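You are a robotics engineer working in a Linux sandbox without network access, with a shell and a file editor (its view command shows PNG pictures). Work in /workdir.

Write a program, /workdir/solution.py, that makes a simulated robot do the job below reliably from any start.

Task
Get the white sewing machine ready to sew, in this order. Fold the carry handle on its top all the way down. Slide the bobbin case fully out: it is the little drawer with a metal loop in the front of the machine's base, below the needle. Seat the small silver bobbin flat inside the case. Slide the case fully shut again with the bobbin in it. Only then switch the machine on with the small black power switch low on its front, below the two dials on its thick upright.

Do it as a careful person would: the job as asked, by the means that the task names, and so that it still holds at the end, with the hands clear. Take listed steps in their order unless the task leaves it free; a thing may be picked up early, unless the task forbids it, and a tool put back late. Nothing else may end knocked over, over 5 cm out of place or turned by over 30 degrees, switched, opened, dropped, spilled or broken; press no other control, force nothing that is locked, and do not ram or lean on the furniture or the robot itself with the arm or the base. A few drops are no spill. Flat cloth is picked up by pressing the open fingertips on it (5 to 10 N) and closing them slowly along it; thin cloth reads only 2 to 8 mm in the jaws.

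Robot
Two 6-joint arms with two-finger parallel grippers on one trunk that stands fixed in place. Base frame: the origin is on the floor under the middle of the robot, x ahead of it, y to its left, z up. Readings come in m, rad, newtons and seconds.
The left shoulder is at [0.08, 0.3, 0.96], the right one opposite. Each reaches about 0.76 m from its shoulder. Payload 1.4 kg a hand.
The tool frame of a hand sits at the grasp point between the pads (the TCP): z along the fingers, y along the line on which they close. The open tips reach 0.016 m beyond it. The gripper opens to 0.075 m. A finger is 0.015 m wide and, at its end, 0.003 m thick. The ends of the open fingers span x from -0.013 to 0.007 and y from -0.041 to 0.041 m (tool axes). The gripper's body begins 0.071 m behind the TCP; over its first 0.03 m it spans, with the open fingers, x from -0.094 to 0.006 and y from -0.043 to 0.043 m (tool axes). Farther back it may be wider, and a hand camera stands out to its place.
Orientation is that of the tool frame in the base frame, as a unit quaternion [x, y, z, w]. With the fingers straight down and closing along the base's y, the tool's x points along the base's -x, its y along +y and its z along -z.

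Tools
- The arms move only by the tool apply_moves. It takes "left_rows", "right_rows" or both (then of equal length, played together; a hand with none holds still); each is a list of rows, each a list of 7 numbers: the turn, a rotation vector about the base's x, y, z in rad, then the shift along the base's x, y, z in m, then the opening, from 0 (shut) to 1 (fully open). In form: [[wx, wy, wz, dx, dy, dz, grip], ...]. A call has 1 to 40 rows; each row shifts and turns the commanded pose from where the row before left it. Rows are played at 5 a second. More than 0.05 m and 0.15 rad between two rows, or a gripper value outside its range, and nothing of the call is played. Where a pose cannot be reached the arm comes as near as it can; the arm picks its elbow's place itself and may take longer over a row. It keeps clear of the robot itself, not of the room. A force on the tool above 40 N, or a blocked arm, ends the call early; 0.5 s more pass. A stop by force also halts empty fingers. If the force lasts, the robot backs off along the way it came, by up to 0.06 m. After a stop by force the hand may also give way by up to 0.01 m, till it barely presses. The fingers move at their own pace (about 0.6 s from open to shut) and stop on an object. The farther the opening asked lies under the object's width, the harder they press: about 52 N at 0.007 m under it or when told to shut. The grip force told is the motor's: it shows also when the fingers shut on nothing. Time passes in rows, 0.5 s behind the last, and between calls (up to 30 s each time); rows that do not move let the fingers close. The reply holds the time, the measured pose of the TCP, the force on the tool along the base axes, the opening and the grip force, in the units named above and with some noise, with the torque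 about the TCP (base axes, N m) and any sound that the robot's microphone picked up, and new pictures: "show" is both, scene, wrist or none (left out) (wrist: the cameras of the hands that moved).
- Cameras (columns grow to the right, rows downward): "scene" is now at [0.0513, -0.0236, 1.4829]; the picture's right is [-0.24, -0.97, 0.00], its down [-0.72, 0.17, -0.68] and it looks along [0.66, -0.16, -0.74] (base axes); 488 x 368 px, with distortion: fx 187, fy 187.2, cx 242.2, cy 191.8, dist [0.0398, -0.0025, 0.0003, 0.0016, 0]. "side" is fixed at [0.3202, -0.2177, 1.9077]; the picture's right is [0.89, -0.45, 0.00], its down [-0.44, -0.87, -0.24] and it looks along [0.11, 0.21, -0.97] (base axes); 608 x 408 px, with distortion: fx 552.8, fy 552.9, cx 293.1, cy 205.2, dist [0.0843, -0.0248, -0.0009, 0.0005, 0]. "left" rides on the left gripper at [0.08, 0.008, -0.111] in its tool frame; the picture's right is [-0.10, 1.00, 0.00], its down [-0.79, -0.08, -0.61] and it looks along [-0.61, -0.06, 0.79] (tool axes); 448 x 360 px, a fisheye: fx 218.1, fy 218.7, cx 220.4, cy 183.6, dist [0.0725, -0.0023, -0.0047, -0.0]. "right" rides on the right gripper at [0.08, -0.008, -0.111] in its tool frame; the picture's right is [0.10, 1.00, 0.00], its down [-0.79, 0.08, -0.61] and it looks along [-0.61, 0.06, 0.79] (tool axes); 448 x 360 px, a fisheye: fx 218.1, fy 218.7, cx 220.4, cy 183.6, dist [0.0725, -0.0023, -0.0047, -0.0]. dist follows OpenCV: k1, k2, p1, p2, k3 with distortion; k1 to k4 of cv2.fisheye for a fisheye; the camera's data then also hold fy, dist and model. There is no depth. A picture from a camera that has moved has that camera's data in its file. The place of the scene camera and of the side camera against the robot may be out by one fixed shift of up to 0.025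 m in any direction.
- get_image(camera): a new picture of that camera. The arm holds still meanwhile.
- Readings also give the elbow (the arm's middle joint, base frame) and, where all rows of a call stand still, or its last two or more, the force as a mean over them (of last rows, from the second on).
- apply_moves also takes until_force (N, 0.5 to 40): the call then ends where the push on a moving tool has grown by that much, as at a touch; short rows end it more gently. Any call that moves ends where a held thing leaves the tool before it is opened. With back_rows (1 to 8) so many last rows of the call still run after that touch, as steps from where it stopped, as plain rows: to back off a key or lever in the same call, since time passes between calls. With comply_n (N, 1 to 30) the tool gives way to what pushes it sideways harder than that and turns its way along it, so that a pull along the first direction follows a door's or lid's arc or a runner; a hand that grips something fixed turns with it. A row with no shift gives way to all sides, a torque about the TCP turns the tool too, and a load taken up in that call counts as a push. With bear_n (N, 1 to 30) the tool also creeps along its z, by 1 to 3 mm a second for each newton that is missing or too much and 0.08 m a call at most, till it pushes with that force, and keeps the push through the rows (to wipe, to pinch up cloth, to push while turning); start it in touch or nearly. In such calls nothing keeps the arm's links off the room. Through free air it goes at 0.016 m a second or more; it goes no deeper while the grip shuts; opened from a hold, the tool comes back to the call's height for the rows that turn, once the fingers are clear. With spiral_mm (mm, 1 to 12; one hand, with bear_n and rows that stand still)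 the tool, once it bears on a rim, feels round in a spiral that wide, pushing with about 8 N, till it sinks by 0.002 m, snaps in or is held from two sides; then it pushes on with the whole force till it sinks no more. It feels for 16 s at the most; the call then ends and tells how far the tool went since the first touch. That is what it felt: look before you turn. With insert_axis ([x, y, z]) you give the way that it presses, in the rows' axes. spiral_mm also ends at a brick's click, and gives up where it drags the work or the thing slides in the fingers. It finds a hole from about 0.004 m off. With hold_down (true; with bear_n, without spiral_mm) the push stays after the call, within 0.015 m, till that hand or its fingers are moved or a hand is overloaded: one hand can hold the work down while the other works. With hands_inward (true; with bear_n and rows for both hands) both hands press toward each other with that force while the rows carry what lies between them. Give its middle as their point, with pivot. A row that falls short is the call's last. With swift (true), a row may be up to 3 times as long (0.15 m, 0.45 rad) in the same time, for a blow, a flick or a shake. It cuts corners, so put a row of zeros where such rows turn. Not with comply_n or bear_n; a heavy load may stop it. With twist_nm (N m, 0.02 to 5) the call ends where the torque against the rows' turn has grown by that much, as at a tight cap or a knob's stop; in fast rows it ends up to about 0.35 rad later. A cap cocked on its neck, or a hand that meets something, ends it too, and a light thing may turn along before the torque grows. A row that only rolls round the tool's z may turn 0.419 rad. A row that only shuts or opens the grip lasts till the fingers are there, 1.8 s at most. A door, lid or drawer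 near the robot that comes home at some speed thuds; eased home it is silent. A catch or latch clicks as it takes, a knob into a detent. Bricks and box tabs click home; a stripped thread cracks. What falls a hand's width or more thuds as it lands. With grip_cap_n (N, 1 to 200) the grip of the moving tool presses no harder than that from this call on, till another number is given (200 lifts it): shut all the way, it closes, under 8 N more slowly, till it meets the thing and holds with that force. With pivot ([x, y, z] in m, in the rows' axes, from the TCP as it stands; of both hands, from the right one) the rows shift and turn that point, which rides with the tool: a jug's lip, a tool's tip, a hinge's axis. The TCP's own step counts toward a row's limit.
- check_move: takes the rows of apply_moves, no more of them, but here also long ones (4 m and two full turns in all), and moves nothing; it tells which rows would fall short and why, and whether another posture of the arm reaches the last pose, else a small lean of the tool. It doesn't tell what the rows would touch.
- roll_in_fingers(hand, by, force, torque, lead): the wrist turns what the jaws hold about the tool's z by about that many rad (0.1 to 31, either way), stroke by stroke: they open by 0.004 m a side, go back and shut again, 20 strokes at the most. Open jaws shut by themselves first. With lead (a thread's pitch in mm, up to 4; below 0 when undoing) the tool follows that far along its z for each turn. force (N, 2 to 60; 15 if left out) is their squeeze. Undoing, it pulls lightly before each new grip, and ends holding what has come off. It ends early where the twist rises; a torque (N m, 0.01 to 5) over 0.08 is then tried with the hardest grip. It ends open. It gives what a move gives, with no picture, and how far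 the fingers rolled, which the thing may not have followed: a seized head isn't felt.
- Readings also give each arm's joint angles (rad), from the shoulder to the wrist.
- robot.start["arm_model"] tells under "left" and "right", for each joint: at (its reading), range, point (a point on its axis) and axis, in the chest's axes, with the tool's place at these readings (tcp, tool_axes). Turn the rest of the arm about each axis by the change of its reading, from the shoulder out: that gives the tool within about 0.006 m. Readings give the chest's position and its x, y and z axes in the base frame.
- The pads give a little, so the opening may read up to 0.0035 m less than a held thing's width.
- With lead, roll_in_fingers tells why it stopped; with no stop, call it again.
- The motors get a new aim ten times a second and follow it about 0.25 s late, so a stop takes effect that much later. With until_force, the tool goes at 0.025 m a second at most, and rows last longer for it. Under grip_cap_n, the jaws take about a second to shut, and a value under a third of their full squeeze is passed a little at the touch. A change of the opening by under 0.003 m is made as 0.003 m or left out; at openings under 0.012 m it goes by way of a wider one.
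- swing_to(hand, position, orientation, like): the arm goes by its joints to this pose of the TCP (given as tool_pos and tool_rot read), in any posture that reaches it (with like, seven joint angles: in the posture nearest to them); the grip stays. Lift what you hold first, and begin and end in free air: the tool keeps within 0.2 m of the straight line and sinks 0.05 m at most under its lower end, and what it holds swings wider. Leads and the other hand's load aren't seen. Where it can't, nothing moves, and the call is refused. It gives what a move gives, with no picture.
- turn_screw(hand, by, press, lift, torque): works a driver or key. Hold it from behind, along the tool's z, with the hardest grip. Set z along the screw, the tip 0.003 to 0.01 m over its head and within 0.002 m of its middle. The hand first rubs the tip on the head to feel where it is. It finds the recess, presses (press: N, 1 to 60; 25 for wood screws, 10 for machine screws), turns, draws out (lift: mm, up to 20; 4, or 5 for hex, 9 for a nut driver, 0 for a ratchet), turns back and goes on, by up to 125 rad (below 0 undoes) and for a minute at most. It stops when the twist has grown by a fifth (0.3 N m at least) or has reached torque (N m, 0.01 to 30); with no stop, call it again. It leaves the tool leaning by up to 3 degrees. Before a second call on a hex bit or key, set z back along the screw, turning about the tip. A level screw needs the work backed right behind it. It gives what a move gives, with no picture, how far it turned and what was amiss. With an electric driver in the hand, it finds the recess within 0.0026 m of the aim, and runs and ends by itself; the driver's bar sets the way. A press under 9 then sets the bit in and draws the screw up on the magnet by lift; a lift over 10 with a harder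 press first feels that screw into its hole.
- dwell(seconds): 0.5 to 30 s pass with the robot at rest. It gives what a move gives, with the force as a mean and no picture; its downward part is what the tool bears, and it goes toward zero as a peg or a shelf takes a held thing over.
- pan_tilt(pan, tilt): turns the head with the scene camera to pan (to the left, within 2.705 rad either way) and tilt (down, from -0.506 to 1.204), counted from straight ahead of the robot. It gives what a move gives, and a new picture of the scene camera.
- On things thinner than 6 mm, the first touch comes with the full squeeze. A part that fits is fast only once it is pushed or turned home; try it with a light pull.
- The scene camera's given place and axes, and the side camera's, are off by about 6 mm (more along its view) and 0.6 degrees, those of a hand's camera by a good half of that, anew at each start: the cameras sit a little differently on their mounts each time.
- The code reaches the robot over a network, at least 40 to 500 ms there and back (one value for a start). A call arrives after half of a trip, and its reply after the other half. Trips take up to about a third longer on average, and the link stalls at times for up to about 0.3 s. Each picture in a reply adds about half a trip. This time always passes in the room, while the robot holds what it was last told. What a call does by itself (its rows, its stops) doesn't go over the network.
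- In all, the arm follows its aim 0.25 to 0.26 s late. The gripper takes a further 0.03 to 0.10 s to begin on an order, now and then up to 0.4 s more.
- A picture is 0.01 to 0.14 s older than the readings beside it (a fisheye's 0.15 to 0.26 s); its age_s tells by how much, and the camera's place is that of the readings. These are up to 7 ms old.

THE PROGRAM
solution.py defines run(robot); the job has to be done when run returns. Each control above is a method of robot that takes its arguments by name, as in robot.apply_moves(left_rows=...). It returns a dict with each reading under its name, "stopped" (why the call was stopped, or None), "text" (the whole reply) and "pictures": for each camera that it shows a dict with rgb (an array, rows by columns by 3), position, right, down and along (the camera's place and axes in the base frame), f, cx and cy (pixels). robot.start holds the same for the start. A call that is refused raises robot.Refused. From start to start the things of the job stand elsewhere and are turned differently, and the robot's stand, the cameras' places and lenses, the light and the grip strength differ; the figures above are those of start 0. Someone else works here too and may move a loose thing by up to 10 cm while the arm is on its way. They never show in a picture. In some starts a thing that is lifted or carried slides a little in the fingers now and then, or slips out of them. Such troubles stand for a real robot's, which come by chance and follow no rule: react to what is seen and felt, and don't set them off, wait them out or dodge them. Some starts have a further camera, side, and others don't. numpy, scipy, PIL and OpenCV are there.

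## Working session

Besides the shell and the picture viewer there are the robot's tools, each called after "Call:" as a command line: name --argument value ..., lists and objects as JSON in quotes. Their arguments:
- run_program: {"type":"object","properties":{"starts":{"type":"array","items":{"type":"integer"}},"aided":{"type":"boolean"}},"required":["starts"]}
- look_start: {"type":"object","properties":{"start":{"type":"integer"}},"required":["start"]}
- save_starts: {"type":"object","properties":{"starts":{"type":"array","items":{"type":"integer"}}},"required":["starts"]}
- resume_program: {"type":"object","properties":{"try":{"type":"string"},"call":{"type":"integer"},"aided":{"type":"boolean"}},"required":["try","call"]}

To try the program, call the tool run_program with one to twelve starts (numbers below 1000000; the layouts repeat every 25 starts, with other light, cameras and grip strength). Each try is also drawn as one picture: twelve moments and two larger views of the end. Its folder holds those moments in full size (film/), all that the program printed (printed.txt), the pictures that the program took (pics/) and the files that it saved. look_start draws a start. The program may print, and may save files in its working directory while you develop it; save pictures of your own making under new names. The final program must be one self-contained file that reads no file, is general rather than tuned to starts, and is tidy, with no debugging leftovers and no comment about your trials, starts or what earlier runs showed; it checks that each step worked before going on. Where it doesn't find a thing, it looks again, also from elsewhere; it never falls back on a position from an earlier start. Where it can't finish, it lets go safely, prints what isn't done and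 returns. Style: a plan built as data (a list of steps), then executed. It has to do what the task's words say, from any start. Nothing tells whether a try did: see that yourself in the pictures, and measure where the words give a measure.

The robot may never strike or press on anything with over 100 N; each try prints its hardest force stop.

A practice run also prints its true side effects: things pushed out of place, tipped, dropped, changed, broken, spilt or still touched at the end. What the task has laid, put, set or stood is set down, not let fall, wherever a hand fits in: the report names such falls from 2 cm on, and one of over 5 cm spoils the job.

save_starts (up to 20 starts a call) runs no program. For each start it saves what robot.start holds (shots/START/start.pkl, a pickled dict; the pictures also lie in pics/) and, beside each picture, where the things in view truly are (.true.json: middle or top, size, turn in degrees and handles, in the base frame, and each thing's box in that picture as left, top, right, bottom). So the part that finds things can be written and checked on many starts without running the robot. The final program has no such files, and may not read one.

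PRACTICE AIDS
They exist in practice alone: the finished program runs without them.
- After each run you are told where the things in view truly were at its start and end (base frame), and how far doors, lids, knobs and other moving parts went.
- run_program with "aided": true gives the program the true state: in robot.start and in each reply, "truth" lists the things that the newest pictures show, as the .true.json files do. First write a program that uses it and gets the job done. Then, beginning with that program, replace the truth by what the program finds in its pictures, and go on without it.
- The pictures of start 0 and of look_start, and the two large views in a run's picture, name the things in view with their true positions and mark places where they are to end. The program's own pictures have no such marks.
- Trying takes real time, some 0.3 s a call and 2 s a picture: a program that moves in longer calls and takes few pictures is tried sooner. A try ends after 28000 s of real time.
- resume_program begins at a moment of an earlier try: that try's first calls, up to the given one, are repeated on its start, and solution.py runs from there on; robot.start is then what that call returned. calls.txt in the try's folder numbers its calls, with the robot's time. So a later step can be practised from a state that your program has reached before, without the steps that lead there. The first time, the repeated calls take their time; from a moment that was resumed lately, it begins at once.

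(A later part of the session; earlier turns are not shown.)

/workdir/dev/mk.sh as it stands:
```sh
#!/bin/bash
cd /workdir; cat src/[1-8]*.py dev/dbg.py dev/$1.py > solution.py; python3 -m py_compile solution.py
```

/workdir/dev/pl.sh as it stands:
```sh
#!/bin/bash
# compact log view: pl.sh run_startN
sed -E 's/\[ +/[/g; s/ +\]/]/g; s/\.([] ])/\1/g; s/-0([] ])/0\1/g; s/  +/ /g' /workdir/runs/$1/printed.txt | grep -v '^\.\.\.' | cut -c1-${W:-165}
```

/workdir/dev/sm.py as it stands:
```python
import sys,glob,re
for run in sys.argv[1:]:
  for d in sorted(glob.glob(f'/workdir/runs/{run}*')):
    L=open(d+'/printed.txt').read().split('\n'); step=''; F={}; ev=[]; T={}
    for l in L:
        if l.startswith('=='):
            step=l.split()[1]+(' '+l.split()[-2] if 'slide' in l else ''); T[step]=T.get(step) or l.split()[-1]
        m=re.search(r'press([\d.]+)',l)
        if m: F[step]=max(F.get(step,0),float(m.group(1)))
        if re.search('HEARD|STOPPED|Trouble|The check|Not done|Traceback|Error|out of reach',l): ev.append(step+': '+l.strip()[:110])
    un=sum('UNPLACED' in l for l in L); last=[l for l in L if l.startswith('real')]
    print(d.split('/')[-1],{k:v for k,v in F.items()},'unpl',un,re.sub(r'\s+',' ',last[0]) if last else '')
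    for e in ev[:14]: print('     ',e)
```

```bash
cd /workdir; python3 dev/sm.py 021; W=170 dev/pl.sh 021_start103 | sed -n '/== seat/,$p' | head -120
```

```text
021_start103 {'fold': 4.0, 'slide out': 3.0} unpl 3 real 397 sim 229.5 | H85.0 C0.052 P0.0 B[-163. -108. 6.]180 M[0.58, -0.028]-45.0
      slide out: Trouble with 'slide the bobbin case out': the left camera does not find the machine.
      seat: Trouble with 'seat the bobbin in the case': left the tool.
      seat: Trouble with 'seat the bobbin in the case': the hand cannot get at that place on the table.
      seat: Trouble with 'seat the bobbin in the case': the hand cannot get at that place on the table.
      seat: Trouble with 'seat the bobbin in the case': the hand cannot get at that place on the table.
      seat: Trouble with 'seat the bobbin in the case': the hand cannot get at that place on the table.
      seat: Trouble with 'seat the bobbin in the case': the hand cannot get at that place on the table.
      seat: Trouble with 'seat the bobbin in the case': the hand cannot get at that place on the table.
      seat: Trouble with 'seat the bobbin in the case': the hand cannot get at that place on the table.
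      take: Not done: seat the bobbin in the case; slide the bobbin case shut; take the left hand off the case; switch the
021_start107 {'fold': 4.0, 'slide out': 6.0, 'slide shut': 6.0, 'switch': 21.0} unpl 1 real 477 sim 231.2 | H85.0 C0.0 P0.01 B[-141. -71. 39.]180 M[0.58, -0.028]-45.0
      slide out: Trouble with 'slide the bobbin case out': the left camera does not find the machine.
      seat: Trouble with 'seat the bobbin in the case': left the tool.
021_start121 {'fold': 4.0, 'slide out': 5.0} unpl 4 real 366 sim 210.1 | H85.0 C0.052 P0.0 B[-174. -105. 6.]0 M[0.651, -0.099]-45.0
      slide out: Trouble with 'slide the bobbin case out': the left camera does not find the machine.
      seat: Trouble with 'seat the bobbin in the case': left the tool.
      seat: Trouble with 'seat the bobbin in the case': the hand cannot get at that place on the table.
      seat: Trouble with 'seat the bobbin in the case': the hand cannot get at that place on the table.
      seat: Trouble with 'seat the bobbin in the case': the hand cannot get at that place on the table.
      seat: Trouble with 'seat the bobbin in the case': the hand cannot get at that place on the table.
      seat: Trouble with 'seat the bobbin in the case': the hand cannot get at that place on the table.
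      seat: Trouble with 'seat the bobbin in the case': the hand cannot get at that place on the table.
      seat: Trouble with 'seat the bobbin in the case': the hand cannot get at that place on the table.
      take: Not done: seat the bobbin in the case; slide the bobbin case shut; take the left hand off the case; switch the
== seat the bobbin in the case 131.7
118 open l at[-152.6 -160.3 77.4] F[-1.6 -0.8 2.8] w0.0275 | H85.0 C0.052 P0.0 B[-349 -59 6]0 M[0.58, -0.028]-45.0
119 look 0.73 233 d[-0.3 -0.2 0][0 0 0] now[-152.9 -160.5 77.4]
 spot None | H85.0 C0.052 P0.0 B[-349 -59 6]0 M[0.58, -0.028]-45.0
121 travel l at[-341.9 -59.8 110.2] miss[4.1 0.2 0.2][0.7 -0.1 0.3] F[-0.1 0.1 -1] w0.0275 | H85.0 C0.052 P0.0 B[-349 -59 6]0 M[0.58, -0.028]-45.0
122 look 0.91 64 d[-1.6 -14.8 5.4][-2.1 -1.1 0.7] now[-343.6 -74.6 115.6]
 spot [-350.2 -59.7 6.6] tilt 2 like 0.97 | H85.0 C0.052 P0.0 B[-349 -59 6]0 M[0.58, -0.028]-45.0
123 open l at[-343.9 -75 116.1] F[0 0.2 -1.1] w0.0365 | H85.0 C0.052 P0.0 B[-349 -59 6]0 M[0.58, -0.028]-45.0
 short the arm would meet the robot's body; sh
127 travel l at[-353.7 -62.9 106.5] miss[0.1 -2 -0.5][-0.3 -0.4 0.2] F[-0.7 0.4 1.8] w0.0365 | H85.0 C0.052 P0.0 B[-349 -59 6]0 M[0.58, -0.028]-45.0
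128 look 0.91 46 d[0.8 -1.9 2][-0.1 -0.3 -0.1] now[-352.9 -64.7 108.5]
 fit [-350.1 -59.6 6.6] tilt 2 like 0.98 from [-350.2 -59.7 6.6] | H85.0 C0.052 P0.0 B[-349 -59 6]0 M[0.58, -0.028]-45.0
130 guide l at[-353.9 -61.2 65.9] miss[-0.2 -0.4 -1.1][-0.1 -0.2 0] F[0.2 0.5 -2.2] w0.0365 | H85.0 C0.052 P0.0 B[-349 -59 6]0 M[0.58, -0.028]-45.0
131 look 0.94 29 d[0 0 0][0 0 0] now[-353.9 -61.2 65.9] UNPLACED
 fit [-350.5 -59.8 5.3] tilt 1 like 0.97 from [-350.1 -59.6 6.6] | H85.0 C0.052 P0.0 B[-349 -59 6]0 M[0.58, -0.028]-45.0
133 guide l at[-354 -61.4 39.3] miss[0.1 -0.5 -0.4][-0.1 0.2 0.1] F[0.7 0.6 -3.8] w0.0365 | H85.0 C0.052 P0.0 B[-349 -59 6]0 M[0.58, -0.028]-45.0
134 look 0.92 28 d[0 0 0][0 0 0] now[-354 -61.4 39.3] UNPLACED
 fit [-349.2 -60.1 3.8] tilt 1 like 0.96 from [-350.5 -59.8 5.3] | H85.0 C0.052 P0.0 B[-349 -59 6]0 M[0.58, -0.028]-45.0
140 touch l at[-353 -60.7 14.8] miss[-0.2 0.5 -0.5][0 -0.4 0.1] F[3.3 1.5 -12.3] w0.0362 | H85.0 C0.052 P0.0 B[-349 -59 6]0 M[0.58, -0.028]-45.0
141 open l at[-352.4 -60.2 14.5] F[3.6 1.6 -13.8] w0.02 | H85.0 C0.052 P0.0 B[-349 -58 6]0 M[0.58, -0.028]-45.0
143 look 0.89 15 d[0 0 0][0 0 0] now[-355.8 -61.4 32.3] UNPLACED
 fit [-350.1 -59.6 17.6] tilt 2 like 0.96 from [-352.3 -60.3 21.8] | H85.0 C0.052 P0.0 B[-354 -59 22]1 M[0.58, -0.028]-45.0
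146 travel l at[-203.1 -134.3 42.3] miss[0.7 -1.2 2.1][-0.3 -0.6 0.1] F[-0.2 0.3 0.1] w0.02 | H85.0 C0.052 P0.0 B[-201 -120 30]12 M[0.58, -0.028]-45.0
148 travel l at[-191.7 -121.8 69.1] miss[-2.9 -0.7 -5.1][0 0.8 0.2] F[-0.3 0 1.5] w0.02 | H85.0 C0.052 P0.0 B[-190 -108 56]12 M[0.58, -0.028]-45.0
149 look 0.84 172 d[0.1 11.3 -1][1.6 1 -0.2] now[-191.6 -110.5 68.1]
153 guide l at[-179 -115 73.8] miss[-0.2 0.1 -0.4][-0.3 0.2 0] F[0.2 0 -0.5] w0.02 | H85.0 C0.052 P0.0 B[-176 -112 62]11 M[0.58, -0.028]-45.0
INJECT drop 0
154 open l at[-178.9 -115.3 74] F[0.3 0 -0.8] w0.035 | H85.0 C0.052 P0.0 B[-163 -108 6]180 M[0.58, -0.028]-45.0
155 open l at[-178.8 -115.1 74] F[0.3 0.1 -0.8] w0.0 | H85.0 C0.052 P0.0 B[-163 -108 6]180 M[0.58, -0.028]-45.0
Trouble with 'seat the bobbin in the case': left the tool.
161 open l at[-190.9 -114.7 107.1] F[-0.8 -0.3 2.7] w0.027 | H85.0 C0.052 P0.0 B[-163 -108 6]180 M[0.58, -0.028]-45.0
162 look 0.73 195 d[-1.1 -0.4 -1.6][0.2 0.1 0] now[-192.1 -115.1 105.5]
 spot [-162.1 -107.6 3.4] tilt 3 like 0.97 | H85.0 C0.052 P0.0 B[-163 -108 6]180 M[0.58, -0.028]-45.0
163 open l at[-191.9 -115.4 105.6] F[-1 -0.3 3] w0.036 | H85.0 C0.052 P0.0 B[-163 -108 6]180 M[0.58, -0.028]-45.0
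Trouble with 'seat the bobbin in the case': the hand cannot get at that place on the table.
168 open l at[-204.4 -114.7 139.2] F[-0.6 -0.3 2.3] w0.027 | H85.0 C0.052 P0.0 B[-163 -108 6]180 M[0.58, -0.028]-45.0
169 look 0.76 196 d[-0.1 -0.7 -0.1][0.1 0 0] now[-204.4 -115.4 139.1]
 spot [-163.4 -108 5] tilt 3 like 0.96 | H85.0 C0.052 P0.0 B[-163 -108 6]180 M[0.58, -0.028]-45.0
170 open l at[-204.2 -115.4 139.6] F[-0.7 -0.3 2.3] w0.036 | H85.0 C0.052 P0.0 B[-163 -108 6]180 M[0.58, -0.028]-45.0
Trouble with 'seat the bobbin in the case': the hand cannot get at that place on the table.
173 open l at[-204.4 -115.1 139.3] F[0.1 0 -0.1] w0.027 | H85.0 C0.052 P0.0 B[-163 -108 6]180 M[0.58, -0.028]-45.0
174 look 0.78 200 d[0.1 -0.2 0.4][0 0 0] now[-204.3 -115.4 139.6]
 spot [-163.2 -107.7 4.8] tilt 4 like 0.96 | H85.0 C0.052 P0.0 B[-163 -108 6]180 M[0.58, -0.028]-45.0
175 open l at[-204.3 -115.4 139.6] F[0.1 0 -0.1] w0.036 | H85.0 C0.052 P0.0 B[-163 -108 6]180 M[0.58, -0.028]-45.0
Trouble with 'seat the bobbin in the case': the hand cannot get at that place on the table.
178 open l at[-204.3 -115.4 139.6] F[0 0 0] w0.027 | H85.0 C0.052 P0.0 B[-163 -108 6]180 M[0.58, -0.028]-45.0
179 look 0.77 198 d[0 0 0][0 0 0] now[-204.3 -115.4 139.7]
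 spot [-163.5 -107.8 5.4] tilt 4 like 0.96 | H85.0 C0.052 P0.0 B[-163 -108 6]180 M[0.58, -0.028]-45.0
180 open l at[-204.3 -115.4 139.7] F[0 0 0] w0.036 | H85.0 C0.052 P0.0 B[-163 -108 6]180 M[0.58, -0.028]-45.0
Trouble with 'seat the bobbin in the case': the hand cannot get at that place on the table.
183 open l at[-204.3 -115.4 139.7] F[0 0 0] w0.027 | H85.0 C0.052 P0.0 B[-163 -108 6]180 M[0.58, -0.028]-45.0
184 look 0.77 198 d[0 0 0][0 0 0] now[-204.3 -115.4 139.7]
 spot [-163.5 -107.7 5.7] tilt 7 like 0.96 | H85.0 C0.052 P0.0 B[-163 -108 6]180 M[0.58, -0.028]-45.0
185 open l at[-204.3 -115.4 139.7] F[0 0 0] w0.036 | H85.0 C0.052 P0.0 B[-163 -108 6]180 M[0.58, -0.028]-45.0
Trouble with 'seat the bobbin in the case': the hand cannot get at that place on the table.
188 open l at[-204.3 -115.4 139.7] F[0 0 0] w0.027 | H85.0 C0.052 P0.0 B[-163 -108 6]180 M[0.58, -0.028]-45.0
189 look 0.77 198 d[0 -0.1 -0.1][0 0 0] now[-204.3 -115.4 139.6]
 spot [-163.7 -107.6 5.5] tilt 4 like 0.96 | H85.0 C0.052 P0.0 B[-163 -108 6]180 M[0.58, -0.028]-45.0
190 open l at[-204.3 -115.4 139.6] F[0 0 0] w0.036 | H85.0 C0.052 P0.0 B[-163 -108 6]180 M[0.58, -0.028]-45.0
Trouble with 'seat the bobbin in the case': the hand cannot get at that place on the table.
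193 open l at[-204.3 -115.4 139.6] F[0 0 0] w0.027 | H85.0 C0.052 P0.0 B[-163 -108 6]180 M[0.58, -0.028]-45.0
194 look 0.77 198 d[0 0.1 0.1][0 0 0] now[-204.2 -115.4 139.6]
 spot [-163.9 -107.8 5.7] tilt 4 like 0.94 | H85.0 C0.052 P0.0 B[-163 -108 6]180 M[0.58, -0.028]-45.0
195 open l at[-204.2 -115.4 139.6] F[0 0 0] w0.036 | H85.0 C0.052 P0.0 B[-163 -108 6]180 M[0.58, -0.028]-45.0
Trouble with 'seat the bobbin in the case': the hand cannot get at that place on the table.
== lay the bobbin down 225.9
== take the left hand away 225.9
199 travel l at[-258.1 -137.7 138.3] miss[1.9 2.3 -1.7][0.3 0.1 -0.1] F[-0.3 -0.6 0.4] w0.036 | H85.0 C0.052 P0.0 B[-163 -108 6]180 M[0.58, -0.028]-45.0
== take the right hand away 227.8
201 travel r at[26.7 -283.3 138.3] miss[-3.3 -3.3 -1.7][-0.8 0.4 -0.3] F[0.2 0 1.1] w0.0 | H85.0 C0.052 P0.0 B[-163 -108 6]180 M[0.58, -0.028]-45.0
Not done: seat the bobbin in the case; slide the bobbin case shut; take the left hand off the case; switch the machine on; take the right hand off the switch.
real 397 sim 229.5 | H85.0 C0.052 P0.0 B[-163 -108 6]180 M[0.58, -0.028]-45.0
```

```bash
cd /workdir; W=170 dev/pl.sh 021_start107 | sed -n '/INJECT drop/,/== slide the bobbin case shut/p' | head -40; dev/mk.sh x8
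```

```text
INJECT drop 1
157 open l at[-137.5 -114.7 74.2] F[-0.6 0.1 0.9] w0.0352 | H85.0 C0.052 P0.0 B[-141 -124 39]180 M[0.58, -0.028]-45.0
158 open l at[-137.5 -114.8 74.3] F[-0.5 0.1 0.8] w0.0 | H85.0 C0.052 P0.0 B[-141 -124 39]180 M[0.58, -0.028]-45.0
Trouble with 'seat the bobbin in the case': left the tool.
164 open l at[-149.5 -115.6 107.5] F[-1 -0.2 2.8] w0.0269 | H85.0 C0.052 P0.0 B[-141 -124 39]180 M[0.58, -0.028]-45.0
165 look 0.69 248 d[-0.7 1.1 -0.6][0 -0.1 0] now[-150.3 -114.6 107]
 spot [-145.4 -123.8 42.9] tilt 3 like 0.93 | H85.0 C0.052 P0.0 B[-141 -124 39]180 M[0.58, -0.028]-45.0
167 travel l at[-172.1 -140.6 97.8] miss[-1 0.2 -4.6][-0.3 0.9 0] F[-0.2 -0.1 1.2] w0.0269 | H85.0 C0.052 P0.0 B[-141 -124 39]180 M[0.58, -0.028]-45.0
168 look 0.73 233 d[0.4 1 0.3][-0.2 -0.1 0.1] now[-171.7 -139.6 98.1]
 spot [-139.3 -123.7 39.1] tilt 10 like 0.94 | H85.0 C0.052 P0.0 B[-141 -124 39]180 M[0.58, -0.028]-45.0
170 travel l at[-171.8 -140.5 97.4] miss[-0.7 0.3 -5][-0.1 0.7 0.1] F[-0.5 -0.2 1.5] w0.0269 | H85.0 C0.052 P0.0 B[-141 -124 39]180 M[0.58, -0.028]-45.0
171 look 0.72 231 d[-0.1 0.1 0.5][-0.1 -0.1 0] now[-171.9 -140.3 97.9]
 spot [-140 -123.7 39.4] tilt 9 like 0.94 | H85.0 C0.052 P0.0 B[-141 -124 39]180 M[0.58, -0.028]-45.0
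== slide the bobbin case shut 144.8
```

Call:
run_program --starts '[205,311,418,533,645,759,872,990]'

```text
start 205: the program ran to its end; ended at 210 s after 254 calls; force stops 0; side effects: none; picture: runs/022_start205/film.png
truly, at the start (base frame, m): sewing machine carry handle middle [0.583, -0.018, 1.095], turned to 0.0 degrees (shut 0.0, open 85.0); bobbin case middle [0.436, 0.019, 0.806], slid to 0.0 (shut 0.0, open 0.052); bobbin middle [0.284, 0.187, 0.776], turned -10.0 degrees; sewing machine bobbin case top [0.445, 0.028, 0.803], turned -45.0 degrees; sewing machine length dial middle [0.621, -0.178, 0.92], turned to 100.0 degrees (shut 0.0, open 150.0); presser foot lever middle [0.504, 0.053, 0.898], slid to 0.0 (shut 0.0, open 0.012); sewing machine start key middle [0.437, 0.041, 0.955], slid to -0.0 (shut 0.0, open 0.003); sewing machine stitch dial middle [0.62, -0.179, 0.995], turned to 0.0 degrees (shut 0.0, open 110.0); sewing machine reverse key middle [0.462, 0.016, 0.955], slid to -0.0 (shut 0.0, open 0.003); sewing machine tension dial middle [0.493, -0.03, 1.02], turned to 50.0 degrees (shut 0.0, open 100.0); sewing machine middle [0.58, -0.028, 0.916], turned -45.0 degrees; sewing machine plug middle [0.749, -0.296, 0.88], turned -135.0 degrees; sewing machine handwheel middle [0.733, -0.181, 0.995], turned to 0.0 degrees (shut 0.0, open 360.0); sewing machine cord middle [0.76, -0.232, 0.789]; thread spool middle [0.682, -0.081, 1.09], turned 135.0 degrees
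truly, at the end (base frame, m): sewing machine carry handle middle [0.562, -0.04, 1.067], turned to 85.0 degrees (shut 0.0, open 85.0); bobbin case middle [0.436, 0.019, 0.806], slid to 0.0 (shut 0.0, open 0.052); bobbin middle [0.446, 0.028, 0.809], turned -28.0 degrees; sewing machine bobbin case top [0.446, 0.028, 0.803], turned -45.0 degrees; sewing machine power middle [0.646, -0.195, 0.865], slid to 0.0099 (shut 0.0, open 0.01); sewing machine start key middle [0.437, 0.041, 0.955], slid to -0.0 (shut 0.0, open 0.003); sewing machine reverse key middle [0.462, 0.016, 0.955], slid to -0.0 (shut 0.0, open 0.003); presser foot lever middle [0.505, 0.053, 0.897], slid to 0.0007 (shut 0.0, open 0.012); sewing machine length dial middle [0.621, -0.179, 0.92], turned to 100.0 degrees (shut 0.0, open 150.0); sewing machine stitch dial middle [0.621, -0.179, 0.995], turned to 0.0 degrees (shut 0.0, open 110.0); sewing machine tension dial middle [0.493, -0.03, 1.02], turned to 50.0 degrees (shut 0.0, open 100.0); sewing machine middle [0.58, -0.028, 0.916], turned -45.0 degrees; sewing machine plug middle [0.749, -0.296, 0.88], turned -135.0 degrees; sewing machine handwheel middle [0.733, -0.181, 0.995], turned to -0.0 degrees (shut 0.0, open 360.0); thread spool middle [0.682, -0.081, 1.09], turned 135.0 degrees; sewing machine cord middle [0.76, -0.232, 0.789]
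truly, parts that move: sewing machine carry handle turns from 0 (shut) to 85 (open) degrees: 0 at the start, 0 to 85 on the way, 85 at the end; bobbin case slides from 0 (shut) to 52 (open) mm: 0 at the start, 0 to 52 on the way, 0 at the end; sewing machine length dial turns from 0 (shut) to 150 (open) degrees: 100 at the start, 100 to 100 on the way, 100 at the end; presser foot lever slides from 0 (shut) to 12 (open) mm: 0 at the start, 0 to 0.7 on the way, 0.7 at the end; sewing machine start key slides from 0 (shut) to 3 (open) mm: -0 at the start, -0 to -0 on the way, -0 at the end; sewing machine stitch dial turns from 0 (shut) to 110 (open) degrees: 0 at the start, 0 to 0 on the way, 0 at the end; sewing machine reverse key slides from 0 (shut) to 3 (open) mm: -0 at the start, -0 to -0 on the way, -0 at the end; sewing machine tension dial turns from 0 (shut) to 100 (open) degrees: 50 at the start, 50 to 50 on the way, 50 at the end
....................................................................................................................................................................................................................................................................................................................................................................................................................................................................................................................................................................................................................................................................................................................................................................................................................................................................................................................................................................................................................................................................................................................................................................................................................................................................................................................................................................................................................................................................................................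...............................................................................................................................................................................................................................................................................................................................................................................................................................................................................................................................................................................................................................................................................................................................................................................................................................................................................................................................................................................................................................................................................................

start 311: the program ran to its end; ended at 225 s after 237 calls; force stops 0; side effects: none; picture: runs/022_start311/film.png
truly, at the start (base frame, m): sewing machine carry handle middle [0.583, -0.018, 1.095], turned to 0.0 degrees (shut 0.0, open 85.0); bobbin case middle [0.436, 0.019, 0.806], slid to 0.0 (shut 0.0, open 0.052); bobbin middle [0.311, 0.139, 0.776], turned -89.0 degrees; sewing machine bobbin case top [0.445, 0.028, 0.803], turned -45.0 degrees; sewing machine length dial middle [0.621, -0.178, 0.92], turned to 100.0 degrees (shut 0.0, open 150.0); presser foot lever middle [0.504, 0.053, 0.898], slid to 0.0 (shut 0.0, open 0.012); sewing machine start key middle [0.437, 0.041, 0.955], slid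 to -0.0 (shut 0.0, open 0.003); sewing machine stitch dial middle [0.62, -0.179, 0.995], turned to 0.0 degrees (shut 0.0, open 110.0); sewing machine reverse key middle [0.462, 0.016, 0.955], slid to -0.0 (shut 0.0, open 0.003); sewing machine tension dial middle [0.493, -0.03, 1.02], turned to 50.0 degrees (shut 0.0, open 100.0); sewing machine middle [0.58, -0.028, 0.916], turned -45.0 degrees; sewing machine plug middle [0.749, -0.296, 0.88], turned -135.0 degrees; sewing machine handwheel middle [0.733, -0.181, 0.995], turned to 0.0 degrees (shut 0.0, open 360.0); sewing machine cord middle [0.76, -0.232, 0.789]; thread spool middle [0.682, -0.081, 1.09], turned 135.0 degrees
truly, at the end (base frame, m): sewing machine carry handle middle [0.562, -0.04, 1.067], turned to 85.0 degrees (shut 0.0, open 85.0); bobbin case middle [0.436, 0.019, 0.806], slid to 0.0 (shut 0.0, open 0.052); bobbin middle [0.445, 0.028, 0.809], turned -101.0 degrees; sewing machine bobbin case top [0.445, 0.028, 0.803], turned -45.0 degrees; sewing machine power middle [0.646, -0.195, 0.865], slid to 0.01 (shut 0.0, open 0.01); sewing machine start key middle [0.437, 0.041, 0.955], slid to -0.0 (shut 0.0, open 0.003); sewing machine reverse key middle [0.462, 0.016, 0.955], slid to -0.0 (shut 0.0, open 0.003); presser foot lever middle [0.505, 0.053, 0.897], slid to 0.0008 (shut 0.0, open 0.012); sewing machine length dial middle [0.621, -0.178, 0.92], turned to 100.0 degrees (shut 0.0, open 150.0); sewing machine tension dial middle [0.493, -0.03, 1.02], turned to 50.0 degrees (shut 0.0, open 100.0); sewing machine stitch dial middle [0.621, -0.179, 0.995], turned to 0.0 degrees (shut 0.0, open 110.0); sewing machine middle [0.58, -0.028, 0.916], turned -45.0 degrees; sewing machine plug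 middle [0.749, -0.296, 0.88], turned -135.0 degrees; sewing machine handwheel middle [0.733, -0.181, 0.995], turned to -0.0 degrees (shut 0.0, open 360.0); thread spool middle [0.682, -0.081, 1.09], turned 135.0 degrees; sewing machine cord middle [0.76, -0.232, 0.789]
truly, parts that move: sewing machine carry handle turns from 0 (shut) to 85 (open) degrees: 0 at the start, 0 to 85 on the way, 85 at the end; bobbin case slides from 0 (shut) to 52 (open) mm: 0 at the start, 0 to 52 on the way, 0 at the end; sewing machine length dial turns from 0 (shut) to 150 (open) degrees: 100 at the start, 100 to 100 on the way, 100 at the end; presser foot lever slides from 0 (shut) to 12 (open) mm: 0 at the start, 0 to 0.8 on the way, 0.8 at the end; sewing machine start key slides from 0 (shut) to 3 (open) mm: -0 at the start, -0 to -0 on the way, -0 at the end; sewing machine stitch dial turns from 0 (shut) to 110 (open) degrees: 0 at the start, 0 to 0 on the way, 0 at the end; sewing machine reverse key slides from 0 (shut) to 3 (open) mm: -0 at the start, -0 to -0 on the way, -0 at the end; sewing machine tension dial turns from 0 (shut) to 100 (open) degrees: 50 at the start, 50 to 50 on the way, 50 at the end
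................................................................................................................................................................................................................................................................................................................................................................................................................................................................................................................................................................................................................................................................................................................................................................................................................................................................................................................................................................................................................................................................................................................................................................................................................................................................................................................................................................................................................................................................................................................................................................................................................................................................................................................................................................................................................................................................................................................................................................................................................................................................................................................................................................................................................................................................................................................................................................................................................................................................................................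...................................................................................................

start 418: the program ran to its end; ended at 217 s after 264 calls; force stops 0; side effects: none; picture: runs/022_start418/film.png
truly, at the start (base frame, m): sewing machine carry handle middle [0.583, -0.018, 1.095], turned to 0.0 degrees (shut 0.0, open 85.0); bobbin case middle [0.436, 0.019, 0.806], slid to 0.0 (shut 0.0, open 0.052); bobbin middle [0.288, 0.204, 0.776], turned 178.0 degrees; sewing machine bobbin case top [0.445, 0.028, 0.803], turned -45.0 degrees; sewing machine power middle [0.639, -0.188, 0.865], slid to 0.0 (shut 0.0, open 0.01); sewing machine length dial middle [0.621, -0.178, 0.92], turned to 100.0 degrees (shut 0.0, open 150.0); presser foot lever middle [0.504, 0.053, 0.898], slid to 0.0 (shut 0.0, open 0.012); sewing machine start key middle [0.437, 0.041, 0.955], slid to -0.0 (shut 0.0, open 0.003); sewing machine stitch dial middle [0.62, -0.179, 0.995], turned to 0.0 degrees (shut 0.0, open 110.0); sewing machine reverse key middle [0.462, 0.016, 0.955], slid to -0.0 (shut 0.0, open 0.003); sewing machine tension dial middle [0.493, -0.03, 1.02], turned to 50.0 degrees (shut 0.0, open 100.0); sewing machine middle [0.58, -0.028, 0.916], turned -45.0 degrees; sewing machine plug middle [0.749, -0.296, 0.88], turned -135.0 degrees; sewing machine handwheel middle [0.733, -0.181, 0.995], turned to 0.0 degrees (shut 0.0, open 360.0); sewing machine cord middle [0.76, -0.232, 0.789]; thread spool middle [0.682, -0.081, 1.09], turned 135.0 degrees
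truly, at the end (base frame, m): sewing machine carry handle middle [0.562, -0.04, 1.067], turned to 85.0 degrees (shut 0.0, open 85.0); bobbin case middle [0.436, 0.019, 0.806], slid to 0.0 (shut 0.0, open 0.052); bobbin middle [0.447, 0.028, 0.809], turned 169.0 degrees; sewing machine bobbin case top [0.445, 0.028, 0.803], turned -45.0 degrees; sewing machine power middle [0.646, -0.195, 0.865], slid to 0.01 (shut 0.0, open 0.01); sewing machine start key middle [0.437, 0.041, 0.955], slid to -0.0 (shut 0.0, open 0.003); sewing machine reverse key middle [0.462, 0.016, 0.955], slid to -0.0 (shut 0.0, open 0.003); presser foot lever middle [0.505, 0.053, 0.897], slid to 0.0007 (shut 0.0, open 0.012); sewing machine length dial middle [0.621, -0.178, 0.92], turned to 100.0 degrees (shut 0.0, open 150.0); sewing machine stitch dial middle [0.621, -0.179, 0.995], turned to 0.0 degrees (shut 0.0, open 110.0); sewing machine tension dial middle [0.493, -0.03, 1.02], turned to 50.0 degrees (shut 0.0, open 100.0); sewing machine middle [0.58, -0.028, 0.916], turned -45.0 degrees; sewing machine plug middle [0.749, -0.296, 0.88], turned -135.0 degrees; sewing machine handwheel middle [0.733, -0.181, 0.995], turned to -0.0 degrees (shut 0.0, open 360.0); sewing machine cord middle [0.76, -0.232, 0.789]; thread spool middle [0.682, -0.081, 1.09], turned 135.0 degrees
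truly, parts that move: sewing machine carry handle turns from 0 (shut) to 85 (open) degrees: 0 at the start, 0 to 85 on the way, 85 at the end; bobbin case slides from 0 (shut) to 52 (open) mm: 0 at the start, 0 to 52 on the way, 0 at the end; sewing machine power slides from 0 (shut) to 10 (open) mm: 0 at the start, 0 to 10 on the way, 10 at the end; sewing machine length dial turns from 0 (shut) to 150 (open) degrees: 100 at the start, 100 to 100 on the way, 100 at the end; presser foot lever slides from 0 (shut) to 12 (open) mm: 0 at the start, 0 to 0.7 on the way, 0.7 at the end; sewing machine start key slides from 0 (shut) to 3 (open) mm: -0 at the start, -0 to -0 on the way, -0 at the end; sewing machine stitch dial turns from 0 (shut) to 110 (open) degrees: 0 at the start, 0 to 0 on the way, 0 at the end; sewing machine reverse key slides from 0 (shut) to 3 (open) mm: -0 at the start, -0 to -0 on the way, -0 at the end
..................................................................................................................................................................................................................................................................................................................................................................................................................................................................................................................................................................................................................................................................................................................................................................................................................................................................................................................................................................................................................................................................................................................................................................................................................................................................................................................................................................................................................................................................................................................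.................................................................................................................................................................................................................................................................................................................................................................................................................................................................................................................................................................................................................................................................................................................................................................................................................................................................................................................................................................................................................................................................................

start 533: the program ran to its end; ended at 191 s after 234 calls; force stops 0; side effects: none; picture: runs/022_start533/film.png
truly, at the start (base frame, m): sewing machine carry handle middle [0.583, -0.018, 1.095], turned to 0.0 degrees (shut 0.0, open 85.0); bobbin case middle [0.436, 0.019, 0.806], slid to 0.0 (shut 0.0, open 0.052); bobbin middle [0.334, 0.117, 0.776], turned 143.0 degrees; sewing machine bobbin case top [0.445, 0.028, 0.803], turned -45.0 degrees; sewing machine power middle [0.639, -0.188, 0.865], slid to 0.0 (shut 0.0, open 0.01); sewing machine length dial middle [0.621, -0.178, 0.92], turned to 100.0 degrees (shut 0.0, open 150.0); presser foot lever middle [0.504, 0.053, 0.898], slid to 0.0 (shut 0.0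, open 0.012); sewing machine start key middle [0.437, 0.041, 0.955], slid to -0.0 (shut 0.0, open 0.003); sewing machine stitch dial middle [0.62, -0.179, 0.995], turned to 0.0 degrees (shut 0.0, open 110.0); sewing machine reverse key middle [0.462, 0.016, 0.955], slid to -0.0 (shut 0.0, open 0.003); sewing machine tension dial middle [0.493, -0.03, 1.02], turned to 50.0 degrees (shut 0.0, open 100.0); sewing machine middle [0.58, -0.028, 0.916], turned -45.0 degrees; sewing machine plug middle [0.749, -0.296, 0.88], turned -135.0 degrees; sewing machine handwheel middle [0.733, -0.181, 0.995], turned to 0.0 degrees (shut 0.0, open 360.0); sewing machine cord middle [0.76, -0.232, 0.789]; thread spool middle [0.682, -0.081, 1.09], turned 135.0 degrees
truly, at the end (base frame, m): sewing machine carry handle middle [0.562, -0.04, 1.067], turned to 85.0 degrees (shut 0.0, open 85.0); bobbin case middle [0.436, 0.019, 0.806], slid to 0.0 (shut 0.0, open 0.052); bobbin middle [0.444, 0.03, 0.809], turned 135.0 degrees; sewing machine bobbin case top [0.445, 0.028, 0.803], turned -45.0 degrees; sewing machine power middle [0.646, -0.195, 0.865], slid to 0.01 (shut 0.0, open 0.01); sewing machine start key middle [0.437, 0.041, 0.955], slid to -0.0 (shut 0.0, open 0.003); sewing machine reverse key middle [0.462, 0.016, 0.955], slid to -0.0 (shut 0.0, open 0.003); presser foot lever middle [0.505, 0.053, 0.897], slid to 0.0006 (shut 0.0, open 0.012); sewing machine length dial middle [0.621, -0.178, 0.92], turned to 100.0 degrees (shut 0.0, open 150.0); sewing machine stitch dial middle [0.62, -0.179, 0.995], turned to 0.0 degrees (shut 0.0, open 110.0); sewing machine tension dial middle [0.493, -0.03, 1.02], turned to 50.0 degrees (shut 0.0, open 100.0); sewing machine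 middle [0.58, -0.028, 0.916], turned -45.0 degrees; sewing machine handwheel middle [0.733, -0.181, 0.995], turned to 0.0 degrees (shut 0.0, open 360.0); sewing machine plug middle [0.749, -0.296, 0.88], turned -135.0 degrees; thread spool middle [0.682, -0.081, 1.09], turned 135.0 degrees; sewing machine cord middle [0.76, -0.232, 0.789]
truly, parts that move: sewing machine carry handle turns from 0 (shut) to 85 (open) degrees: 0 at the start, 0 to 85 on the way, 85 at the end; bobbin case slides from 0 (shut) to 52 (open) mm: 0 at the start, 0 to 52 on the way, 0 at the end; sewing machine power slides from 0 (shut) to 10 (open) mm: 0 at the start, 0 to 10 on the way, 10 at the end; sewing machine length dial turns from 0 (shut) to 150 (open) degrees: 100 at the start, 100 to 100 on the way, 100 at the end; presser foot lever slides from 0 (shut) to 12 (open) mm: 0 at the start, 0 to 0.6 on the way, 0.6 at the end; sewing machine start key slides from 0 (shut) to 3 (open) mm: -0 at the start, -0 to -0 on the way, -0 at the end; sewing machine stitch dial turns from 0 (shut) to 110 (open) degrees: 0 at the start, 0 to 0 on the way, 0 at the end; sewing machine reverse key slides from 0 (shut) to 3 (open) mm: -0 at the start, -0 to -0 on the way, -0 at the end
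................................................................................................................................................................................................................................................................................................................................................................................................................................................................................................................................................................................................................................................................................................................................................................................................................................................................................................................................................................................................................................................................................................................................................................................................................................................................................................................................................................................................................................................................................................................................................................................................................................................................................................................................................................................................................................................................................................................................................................................................................................................................................................................................................................................................................................................................................................................................................................................................................................................................................................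...................................................................................................

start 645: the program ran to its end; ended at 211 s after 251 calls; force stops 0; side effects: none; picture: runs/022_start645/film.png
truly, at the start (base frame, m): sewing machine carry handle middle [0.583, -0.018, 1.095], turned to 0.0 degrees (shut 0.0, open 85.0); bobbin case middle [0.436, 0.019, 0.806], slid to 0.0 (shut 0.0, open 0.052); bobbin middle [0.267, 0.209, 0.776], turned 23.0 degrees; sewing machine bobbin case top [0.445, 0.028, 0.803], turned -45.0 degrees; sewing machine power middle [0.639, -0.188, 0.865], slid to 0.0 (shut 0.0, open 0.01); sewing machine length dial middle [0.621, -0.178, 0.92], turned to 100.0 degrees (shut 0.0, open 150.0); presser foot lever middle [0.504, 0.053, 0.898], slid to 0.0 (shut 0.0, open 0.012); sewing machine start key middle [0.437, 0.041, 0.955], slid to -0.0 (shut 0.0, open 0.003); sewing machine stitch dial middle [0.62, -0.179, 0.995], turned to 0.0 degrees (shut 0.0, open 110.0); sewing machine reverse key middle [0.462, 0.016, 0.955], slid to -0.0 (shut 0.0, open 0.003); sewing machine tension dial middle [0.493, -0.03, 1.02], turned to 50.0 degrees (shut 0.0, open 100.0); sewing machine middle [0.58, -0.028, 0.916], turned -45.0 degrees; sewing machine plug middle [0.749, -0.296, 0.88], turned -135.0 degrees; sewing machine handwheel middle [0.733, -0.181, 0.995], turned to 0.0 degrees (shut 0.0, open 360.0); sewing machine cord middle [0.76, -0.232, 0.789]; thread spool middle [0.682, -0.081, 1.09], turned 135.0 degrees
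truly, at the end (base frame, m): sewing machine carry handle middle [0.562, -0.04, 1.067], turned to 85.0 degrees (shut 0.0, open 85.0); bobbin case middle [0.436, 0.019, 0.806], slid to 0.0 (shut 0.0, open 0.052); bobbin middle [0.444, 0.028, 0.809], turned 21.0 degrees; sewing machine bobbin case top [0.446, 0.028, 0.803], turned -45.0 degrees; sewing machine power middle [0.646, -0.195, 0.865], slid to 0.01 (shut 0.0, open 0.01); sewing machine start key middle [0.437, 0.041, 0.955], slid to -0.0 (shut 0.0, open 0.003); sewing machine reverse key middle [0.462, 0.016, 0.955], slid to -0.0 (shut 0.0, open 0.003); presser foot lever middle [0.505, 0.053, 0.897], slid to 0.0007 (shut 0.0, open 0.012); sewing machine length dial middle [0.621, -0.178, 0.92], turned to 100.0 degrees (shut 0.0, open 150.0); sewing machine stitch dial middle [0.621, -0.179, 0.995], turned to 0.0 degrees (shut 0.0, open 110.0); sewing machine tension dial middle [0.493, -0.03, 1.02], turned to 50.0 degrees (shut 0.0, open 100.0); sewing machine middle [0.58, -0.028, 0.916], turned -45.0 degrees; sewing machine handwheel middle [0.733, -0.181, 0.995], turned to -0.0 degrees (shut 0.0, open 360.0); sewing machine plug middle [0.749, -0.296, 0.88], turned -135.0 degrees; thread spool middle [0.682, -0.081, 1.09], turned 135.0 degrees; sewing machine cord middle [0.76, -0.232, 0.789]
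truly, parts that move: sewing machine carry handle turns from 0 (shut) to 85 (open) degrees: 0 at the start, 0 to 85 on the way, 85 at the end; bobbin case slides from 0 (shut) to 52 (open) mm: 0 at the start, 0 to 52 on the way, 0 at the end; sewing machine power slides from 0 (shut) to 10 (open) mm: 0 at the start, 0 to 10 on the way, 10 at the end; sewing machine length dial turns from 0 (shut) to 150 (open) degrees: 100 at the start, 100 to 100 on the way, 100 at the end; presser foot lever slides from 0 (shut) to 12 (open) mm: 0 at the start, 0 to 0.7 on the way, 0.7 at the end; sewing machine start key slides from 0 (shut) to 3 (open) mm: -0 at the start, -0 to -0 on the way, -0 at the end; sewing machine stitch dial turns from 0 (shut) to 110 (open) degrees: 0 at the start, 0 to 0 on the way, 0 at the end; sewing machine reverse key slides from 0 (shut) to 3 (open) mm: -0 at the start, -0 to -0 on the way, -0 at the end
..................................................................................................................................................................................................................................................................................................................................................................................................................................................................................................................................................................................................................................................................................................................................................................................................................................................................................................................................................................................................................................................................................................................................................................................................................................................................................................................................................................................................................................................................................................................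.................................................................................................................................................................................................................................................................................................................................................................................................................................................................................................................................................................................................................................................................................................................................................................................................................................................................................................................................................................................................................................................................................

start 759: the program ran to its end; ended at 246 s after 237 calls; force stops 0; side effects: none; picture: runs/022_start759/film.png
truly, at the start (base frame, m): sewing machine carry handle middle [0.583, -0.018, 1.095], turned to 0.0 degrees (shut 0.0, open 85.0); bobbin case middle [0.436, 0.019, 0.806], slid to 0.0 (shut 0.0, open 0.052); bobbin middle [0.296, 0.187, 0.776], turned 74.0 degrees; sewing machine bobbin case top [0.445, 0.028, 0.803], turned -45.0 degrees; sewing machine power middle [0.639, -0.188, 0.865], slid to 0.0 (shut 0.0, open 0.01); sewing machine length dial middle [0.621, -0.178, 0.92], turned to 100.0 degrees (shut 0.0, open 150.0); presser foot lever middle [0.504, 0.053, 0.898], slid to 0.0 (shut 0.0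, open 0.012); sewing machine start key middle [0.437, 0.041, 0.955], slid to -0.0 (shut 0.0, open 0.003); sewing machine stitch dial middle [0.62, -0.179, 0.995], turned to 0.0 degrees (shut 0.0, open 110.0); sewing machine reverse key middle [0.462, 0.016, 0.955], slid to -0.0 (shut 0.0, open 0.003); sewing machine tension dial middle [0.493, -0.03, 1.02], turned to 50.0 degrees (shut 0.0, open 100.0); sewing machine middle [0.58, -0.028, 0.916], turned -45.0 degrees; sewing machine plug middle [0.749, -0.296, 0.88], turned -135.0 degrees; sewing machine handwheel middle [0.733, -0.181, 0.995], turned to 0.0 degrees (shut 0.0, open 360.0); sewing machine cord middle [0.76, -0.232, 0.789]; thread spool middle [0.682, -0.081, 1.09], turned 135.0 degrees
truly, at the end (base frame, m): sewing machine carry handle middle [0.562, -0.04, 1.067], turned to 85.0 degrees (shut 0.0, open 85.0); bobbin case middle [0.436, 0.019, 0.806], slid to 0.0 (shut 0.0, open 0.052); bobbin middle [0.447, 0.028, 0.809], turned 57.0 degrees; sewing machine bobbin case top [0.446, 0.028, 0.803], turned -45.0 degrees; sewing machine power middle [0.646, -0.195, 0.865], slid to 0.01 (shut 0.0, open 0.01); sewing machine start key middle [0.437, 0.041, 0.955], slid to -0.0 (shut 0.0, open 0.003); sewing machine reverse key middle [0.462, 0.016, 0.955], slid to -0.0 (shut 0.0, open 0.003); presser foot lever middle [0.505, 0.053, 0.897], slid to 0.0007 (shut 0.0, open 0.012); sewing machine length dial middle [0.621, -0.178, 0.92], turned to 100.0 degrees (shut 0.0, open 150.0); sewing machine stitch dial middle [0.621, -0.179, 0.995], turned to 0.0 degrees (shut 0.0, open 110.0); sewing machine tension dial middle [0.493, -0.03, 1.02], turned to 50.0 degrees (shut 0.0, open 100.0); sewing machine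 middle [0.58, -0.028, 0.916], turned -45.0 degrees; sewing machine handwheel middle [0.733, -0.181, 0.995], turned to -0.0 degrees (shut 0.0, open 360.0); sewing machine plug middle [0.749, -0.296, 0.88], turned -135.0 degrees; thread spool middle [0.682, -0.081, 1.09], turned 135.0 degrees; sewing machine cord middle [0.76, -0.232, 0.789]
truly, parts that move: sewing machine carry handle turns from 0 (shut) to 85 (open) degrees: 0 at the start, 0 to 85 on the way, 85 at the end; bobbin case slides from 0 (shut) to 52 (open) mm: 0 at the start, 0 to 52 on the way, 0 at the end; sewing machine power slides from 0 (shut) to 10 (open) mm: 0 at the start, 0 to 10 on the way, 10 at the end; sewing machine length dial turns from 0 (shut) to 150 (open) degrees: 100 at the start, 100 to 100 on the way, 100 at the end; presser foot lever slides from 0 (shut) to 12 (open) mm: 0 at the start, 0 to 0.7 on the way, 0.7 at the end; sewing machine start key slides from 0 (shut) to 3 (open) mm: -0 at the start, -0 to -0 on the way, -0 at the end; sewing machine stitch dial turns from 0 (shut) to 110 (open) degrees: 0 at the start, 0 to 0 on the way, 0 at the end; sewing machine reverse key slides from 0 (shut) to 3 (open) mm: -0 at the start, -0 to -0 on the way, -0 at the end
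................................................................................................................................................................................................................................................................................................................................................................................................................................................................................................................................................................................................................................................................................................................................................................................................................................................................................................................................................................................................................................................................................................................................................................................................................................................................................................................................................................................................................................................................................................................................................................................................................................................................................................................................................................................................................................................................................................................................................................................................................................................................................................................................................................................................................................................................................................................................................................................................................................................................................................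...................................................................................................

start 872: the program ran to its end; ended at 223 s after 236 calls; force stops 0; side effects: none; picture: runs/022_start872/film.png
truly, at the start (base frame, m): sewing machine carry handle middle [0.583, -0.018, 1.095], turned to 0.0 degrees (shut 0.0, open 85.0); bobbin case middle [0.436, 0.019, 0.806], slid to 0.0 (shut 0.0, open 0.052); bobbin middle [0.296, 0.17, 0.776], turned -151.0 degrees; sewing machine bobbin case top [0.445, 0.028, 0.803], turned -45.0 degrees; sewing machine length dial middle [0.621, -0.178, 0.92], turned to 100.0 degrees (shut 0.0, open 150.0); presser foot lever middle [0.504, 0.053, 0.898], slid to 0.0 (shut 0.0, open 0.012); sewing machine start key middle [0.437, 0.041, 0.955], slid to -0.0 (shut 0.0, open 0.003); sewing machine stitch dial middle [0.62, -0.179, 0.995], turned to 0.0 degrees (shut 0.0, open 110.0); sewing machine reverse key middle [0.462, 0.016, 0.955], slid to -0.0 (shut 0.0, open 0.003); sewing machine tension dial middle [0.493, -0.03, 1.02], turned to 50.0 degrees (shut 0.0, open 100.0); sewing machine middle [0.58, -0.028, 0.916], turned -45.0 degrees; sewing machine plug middle [0.749, -0.296, 0.88], turned -135.0 degrees; sewing machine handwheel middle [0.733, -0.181, 0.995], turned to 0.0 degrees (shut 0.0, open 360.0); sewing machine cord middle [0.76, -0.232, 0.789]; thread spool middle [0.682, -0.081, 1.09], turned 135.0 degrees
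truly, at the end (base frame, m): sewing machine carry handle middle [0.562, -0.04, 1.067], turned to 85.0 degrees (shut 0.0, open 85.0); bobbin case middle [0.436, 0.019, 0.806], slid to 0.0 (shut 0.0, open 0.052); bobbin middle [0.445, 0.028, 0.809], turned -167.0 degrees; sewing machine bobbin case top [0.445, 0.028, 0.803], turned -45.0 degrees; sewing machine power middle [0.646, -0.195, 0.865], slid to 0.01 (shut 0.0, open 0.01); sewing machine start key middle [0.437, 0.041, 0.955], slid to -0.0 (shut 0.0, open 0.003); sewing machine reverse key middle [0.462, 0.016, 0.955], slid to -0.0 (shut 0.0, open 0.003); presser foot lever middle [0.505, 0.053, 0.897], slid to 0.0007 (shut 0.0, open 0.012); sewing machine length dial middle [0.621, -0.178, 0.92], turned to 100.0 degrees (shut 0.0, open 150.0); sewing machine stitch dial middle [0.62, -0.179, 0.995], turned to 0.0 degrees (shut 0.0, open 110.0); sewing machine tension dial middle [0.493, -0.03, 1.02], turned to 50.0 degrees (shut 0.0, open 100.0); sewing machine middle [0.58, -0.028, 0.916], turned -45.0 degrees; sewing machine plug middle [0.749, -0.296, 0.88], turned -135.0 degrees; sewing machine handwheel middle [0.733, -0.181, 0.995], turned to -0.0 degrees (shut 0.0, open 360.0); thread spool middle [0.682, -0.081, 1.09], turned 135.0 degrees; sewing machine cord middle [0.76, -0.232, 0.789]
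truly, parts that move: sewing machine carry handle turns from 0 (shut) to 85 (open) degrees: 0 at the start, 0 to 85 on the way, 85 at the end; bobbin case slides from 0 (shut) to 52 (open) mm: 0 at the start, 0 to 52 on the way, 0 at the end; sewing machine length dial turns from 0 (shut) to 150 (open) degrees: 100 at the start, 100 to 100 on the way, 100 at the end; presser foot lever slides from 0 (shut) to 12 (open) mm: 0 at the start, 0 to 0.7 on the way, 0.7 at the end; sewing machine start key slides from 0 (shut) to 3 (open) mm: -0 at the start, -0 to -0 on the way, -0 at the end; sewing machine stitch dial turns from 0 (shut) to 110 (open) degrees: 0 at the start, 0 to 0 on the way, 0 at the end; sewing machine reverse key slides from 0 (shut) to 3 (open) mm: -0 at the start, -0 to -0 on the way, -0 at the end; sewing machine tension dial turns from 0 (shut) to 100 (open) degrees: 50 at the start, 50 to 50 on the way, 50 at the end
....................................................................................................................................................................................................................................................................................................................................................................................................................................................................................................................................................................................................................................................................................................................................................................................................................................................................................................................................................................................................................................................................................................................................................................................................................................................................................................................................................................................................................................................................................................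...............................................................................................................................................................................................................................................................................................................................................................................................................................................................................................................................................................................................................................................................................................................................................................................................................................................................................................................................................................................................................................................................................................

start 990: the program ran to its end; ended at 287 s after 246 calls; force stops 0; side effects: none; picture: runs/022_start990/film.png
truly, at the start (base frame, m): sewing machine carry handle middle [0.583, -0.018, 1.095], turned to 0.0 degrees (shut 0.0, open 85.0); bobbin case middle [0.436, 0.019, 0.806], slid to 0.0 (shut 0.0, open 0.052); bobbin middle [0.306, 0.158, 0.776], turned 103.0 degrees; sewing machine bobbin case top [0.445, 0.028, 0.803], turned -45.0 degrees; sewing machine length dial middle [0.621, -0.178, 0.92], turned to 100.0 degrees (shut 0.0, open 150.0); presser foot lever middle [0.504, 0.053, 0.898], slid to 0.0 (shut 0.0, open 0.012); sewing machine start key middle [0.437, 0.041, 0.955], slid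 to -0.0 (shut 0.0, open 0.003); sewing machine stitch dial middle [0.62, -0.179, 0.995], turned to 0.0 degrees (shut 0.0, open 110.0); sewing machine reverse key middle [0.462, 0.016, 0.955], slid to -0.0 (shut 0.0, open 0.003); sewing machine tension dial middle [0.493, -0.03, 1.02], turned to 50.0 degrees (shut 0.0, open 100.0); sewing machine middle [0.58, -0.028, 0.916], turned -45.0 degrees; sewing machine plug middle [0.749, -0.296, 0.88], turned -135.0 degrees; sewing machine handwheel middle [0.733, -0.181, 0.995], turned to 0.0 degrees (shut 0.0, open 360.0); sewing machine cord middle [0.76, -0.232, 0.789]; thread spool middle [0.682, -0.081, 1.09], turned 135.0 degrees
truly, at the end (base frame, m): sewing machine carry handle middle [0.562, -0.04, 1.067], turned to 85.0 degrees (shut 0.0, open 85.0); bobbin case middle [0.436, 0.019, 0.806], slid to 0.0 (shut 0.0, open 0.052); bobbin middle [0.444, 0.029, 0.809], turned 91.0 degrees; sewing machine bobbin case top [0.446, 0.028, 0.803], turned -45.0 degrees; sewing machine power middle [0.646, -0.195, 0.865], slid to 0.01 (shut 0.0, open 0.01); sewing machine start key middle [0.437, 0.041, 0.955], slid to -0.0 (shut 0.0, open 0.003); sewing machine reverse key middle [0.462, 0.016, 0.955], slid to -0.0 (shut 0.0, open 0.003); presser foot lever middle [0.505, 0.053, 0.897], slid to 0.001 (shut 0.0, open 0.012); sewing machine length dial middle [0.621, -0.179, 0.92], turned to 100.0 degrees (shut 0.0, open 150.0); sewing machine tension dial middle [0.493, -0.03, 1.02], turned to 50.0 degrees (shut 0.0, open 100.0); sewing machine stitch dial middle [0.621, -0.179, 0.995], turned to 0.0 degrees (shut 0.0, open 110.0); sewing machine middle [0.58, -0.028, 0.916], turned -45.0 degrees; sewing machine plug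 middle [0.749, -0.296, 0.88], turned -135.0 degrees; sewing machine handwheel middle [0.733, -0.181, 0.995], turned to -0.0 degrees (shut 0.0, open 360.0); thread spool middle [0.682, -0.081, 1.09], turned 135.0 degrees; sewing machine cord middle [0.76, -0.232, 0.789]
truly, parts that move: sewing machine carry handle turns from 0 (shut) to 85 (open) degrees: 0 at the start, 0 to 85 on the way, 85 at the end; bobbin case slides from 0 (shut) to 52 (open) mm: 0 at the start, 0 to 52 on the way, 0 at the end; sewing machine length dial turns from 0 (shut) to 150 (open) degrees: 100 at the start, 100 to 100 on the way, 100 at the end; presser foot lever slides from 0 (shut) to 12 (open) mm: 0 at the start, 0 to 1 on the way, 1 at the end; sewing machine start key slides from 0 (shut) to 3 (open) mm: -0 at the start, -0 to -0 on the way, -0 at the end; sewing machine stitch dial turns from 0 (shut) to 110 (open) degrees: 0 at the start, 0 to 0 on the way, 0 at the end; sewing machine reverse key slides from 0 (shut) to 3 (open) mm: -0 at the start, -0 to -0 on the way, -0 at the end; sewing machine tension dial turns from 0 (shut) to 100 (open) degrees: 50 at the start, 50 to 50 on the way, 50 at the end
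................................................................................................................................................................................................................................................................................................................................................................................................................................................................................................................................................................................................................................................................................................................................................................................................................................................................................................................................................................................................................................................................................................................................................................................................................................................................................................................................................................................................................................................................................................................................................................................................................................................................................................................................................................................................................................................................................................................................................................................................................................................................................................................................................................................................................................................................................................................................................................................................................................................................................................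...................................................................................................
```

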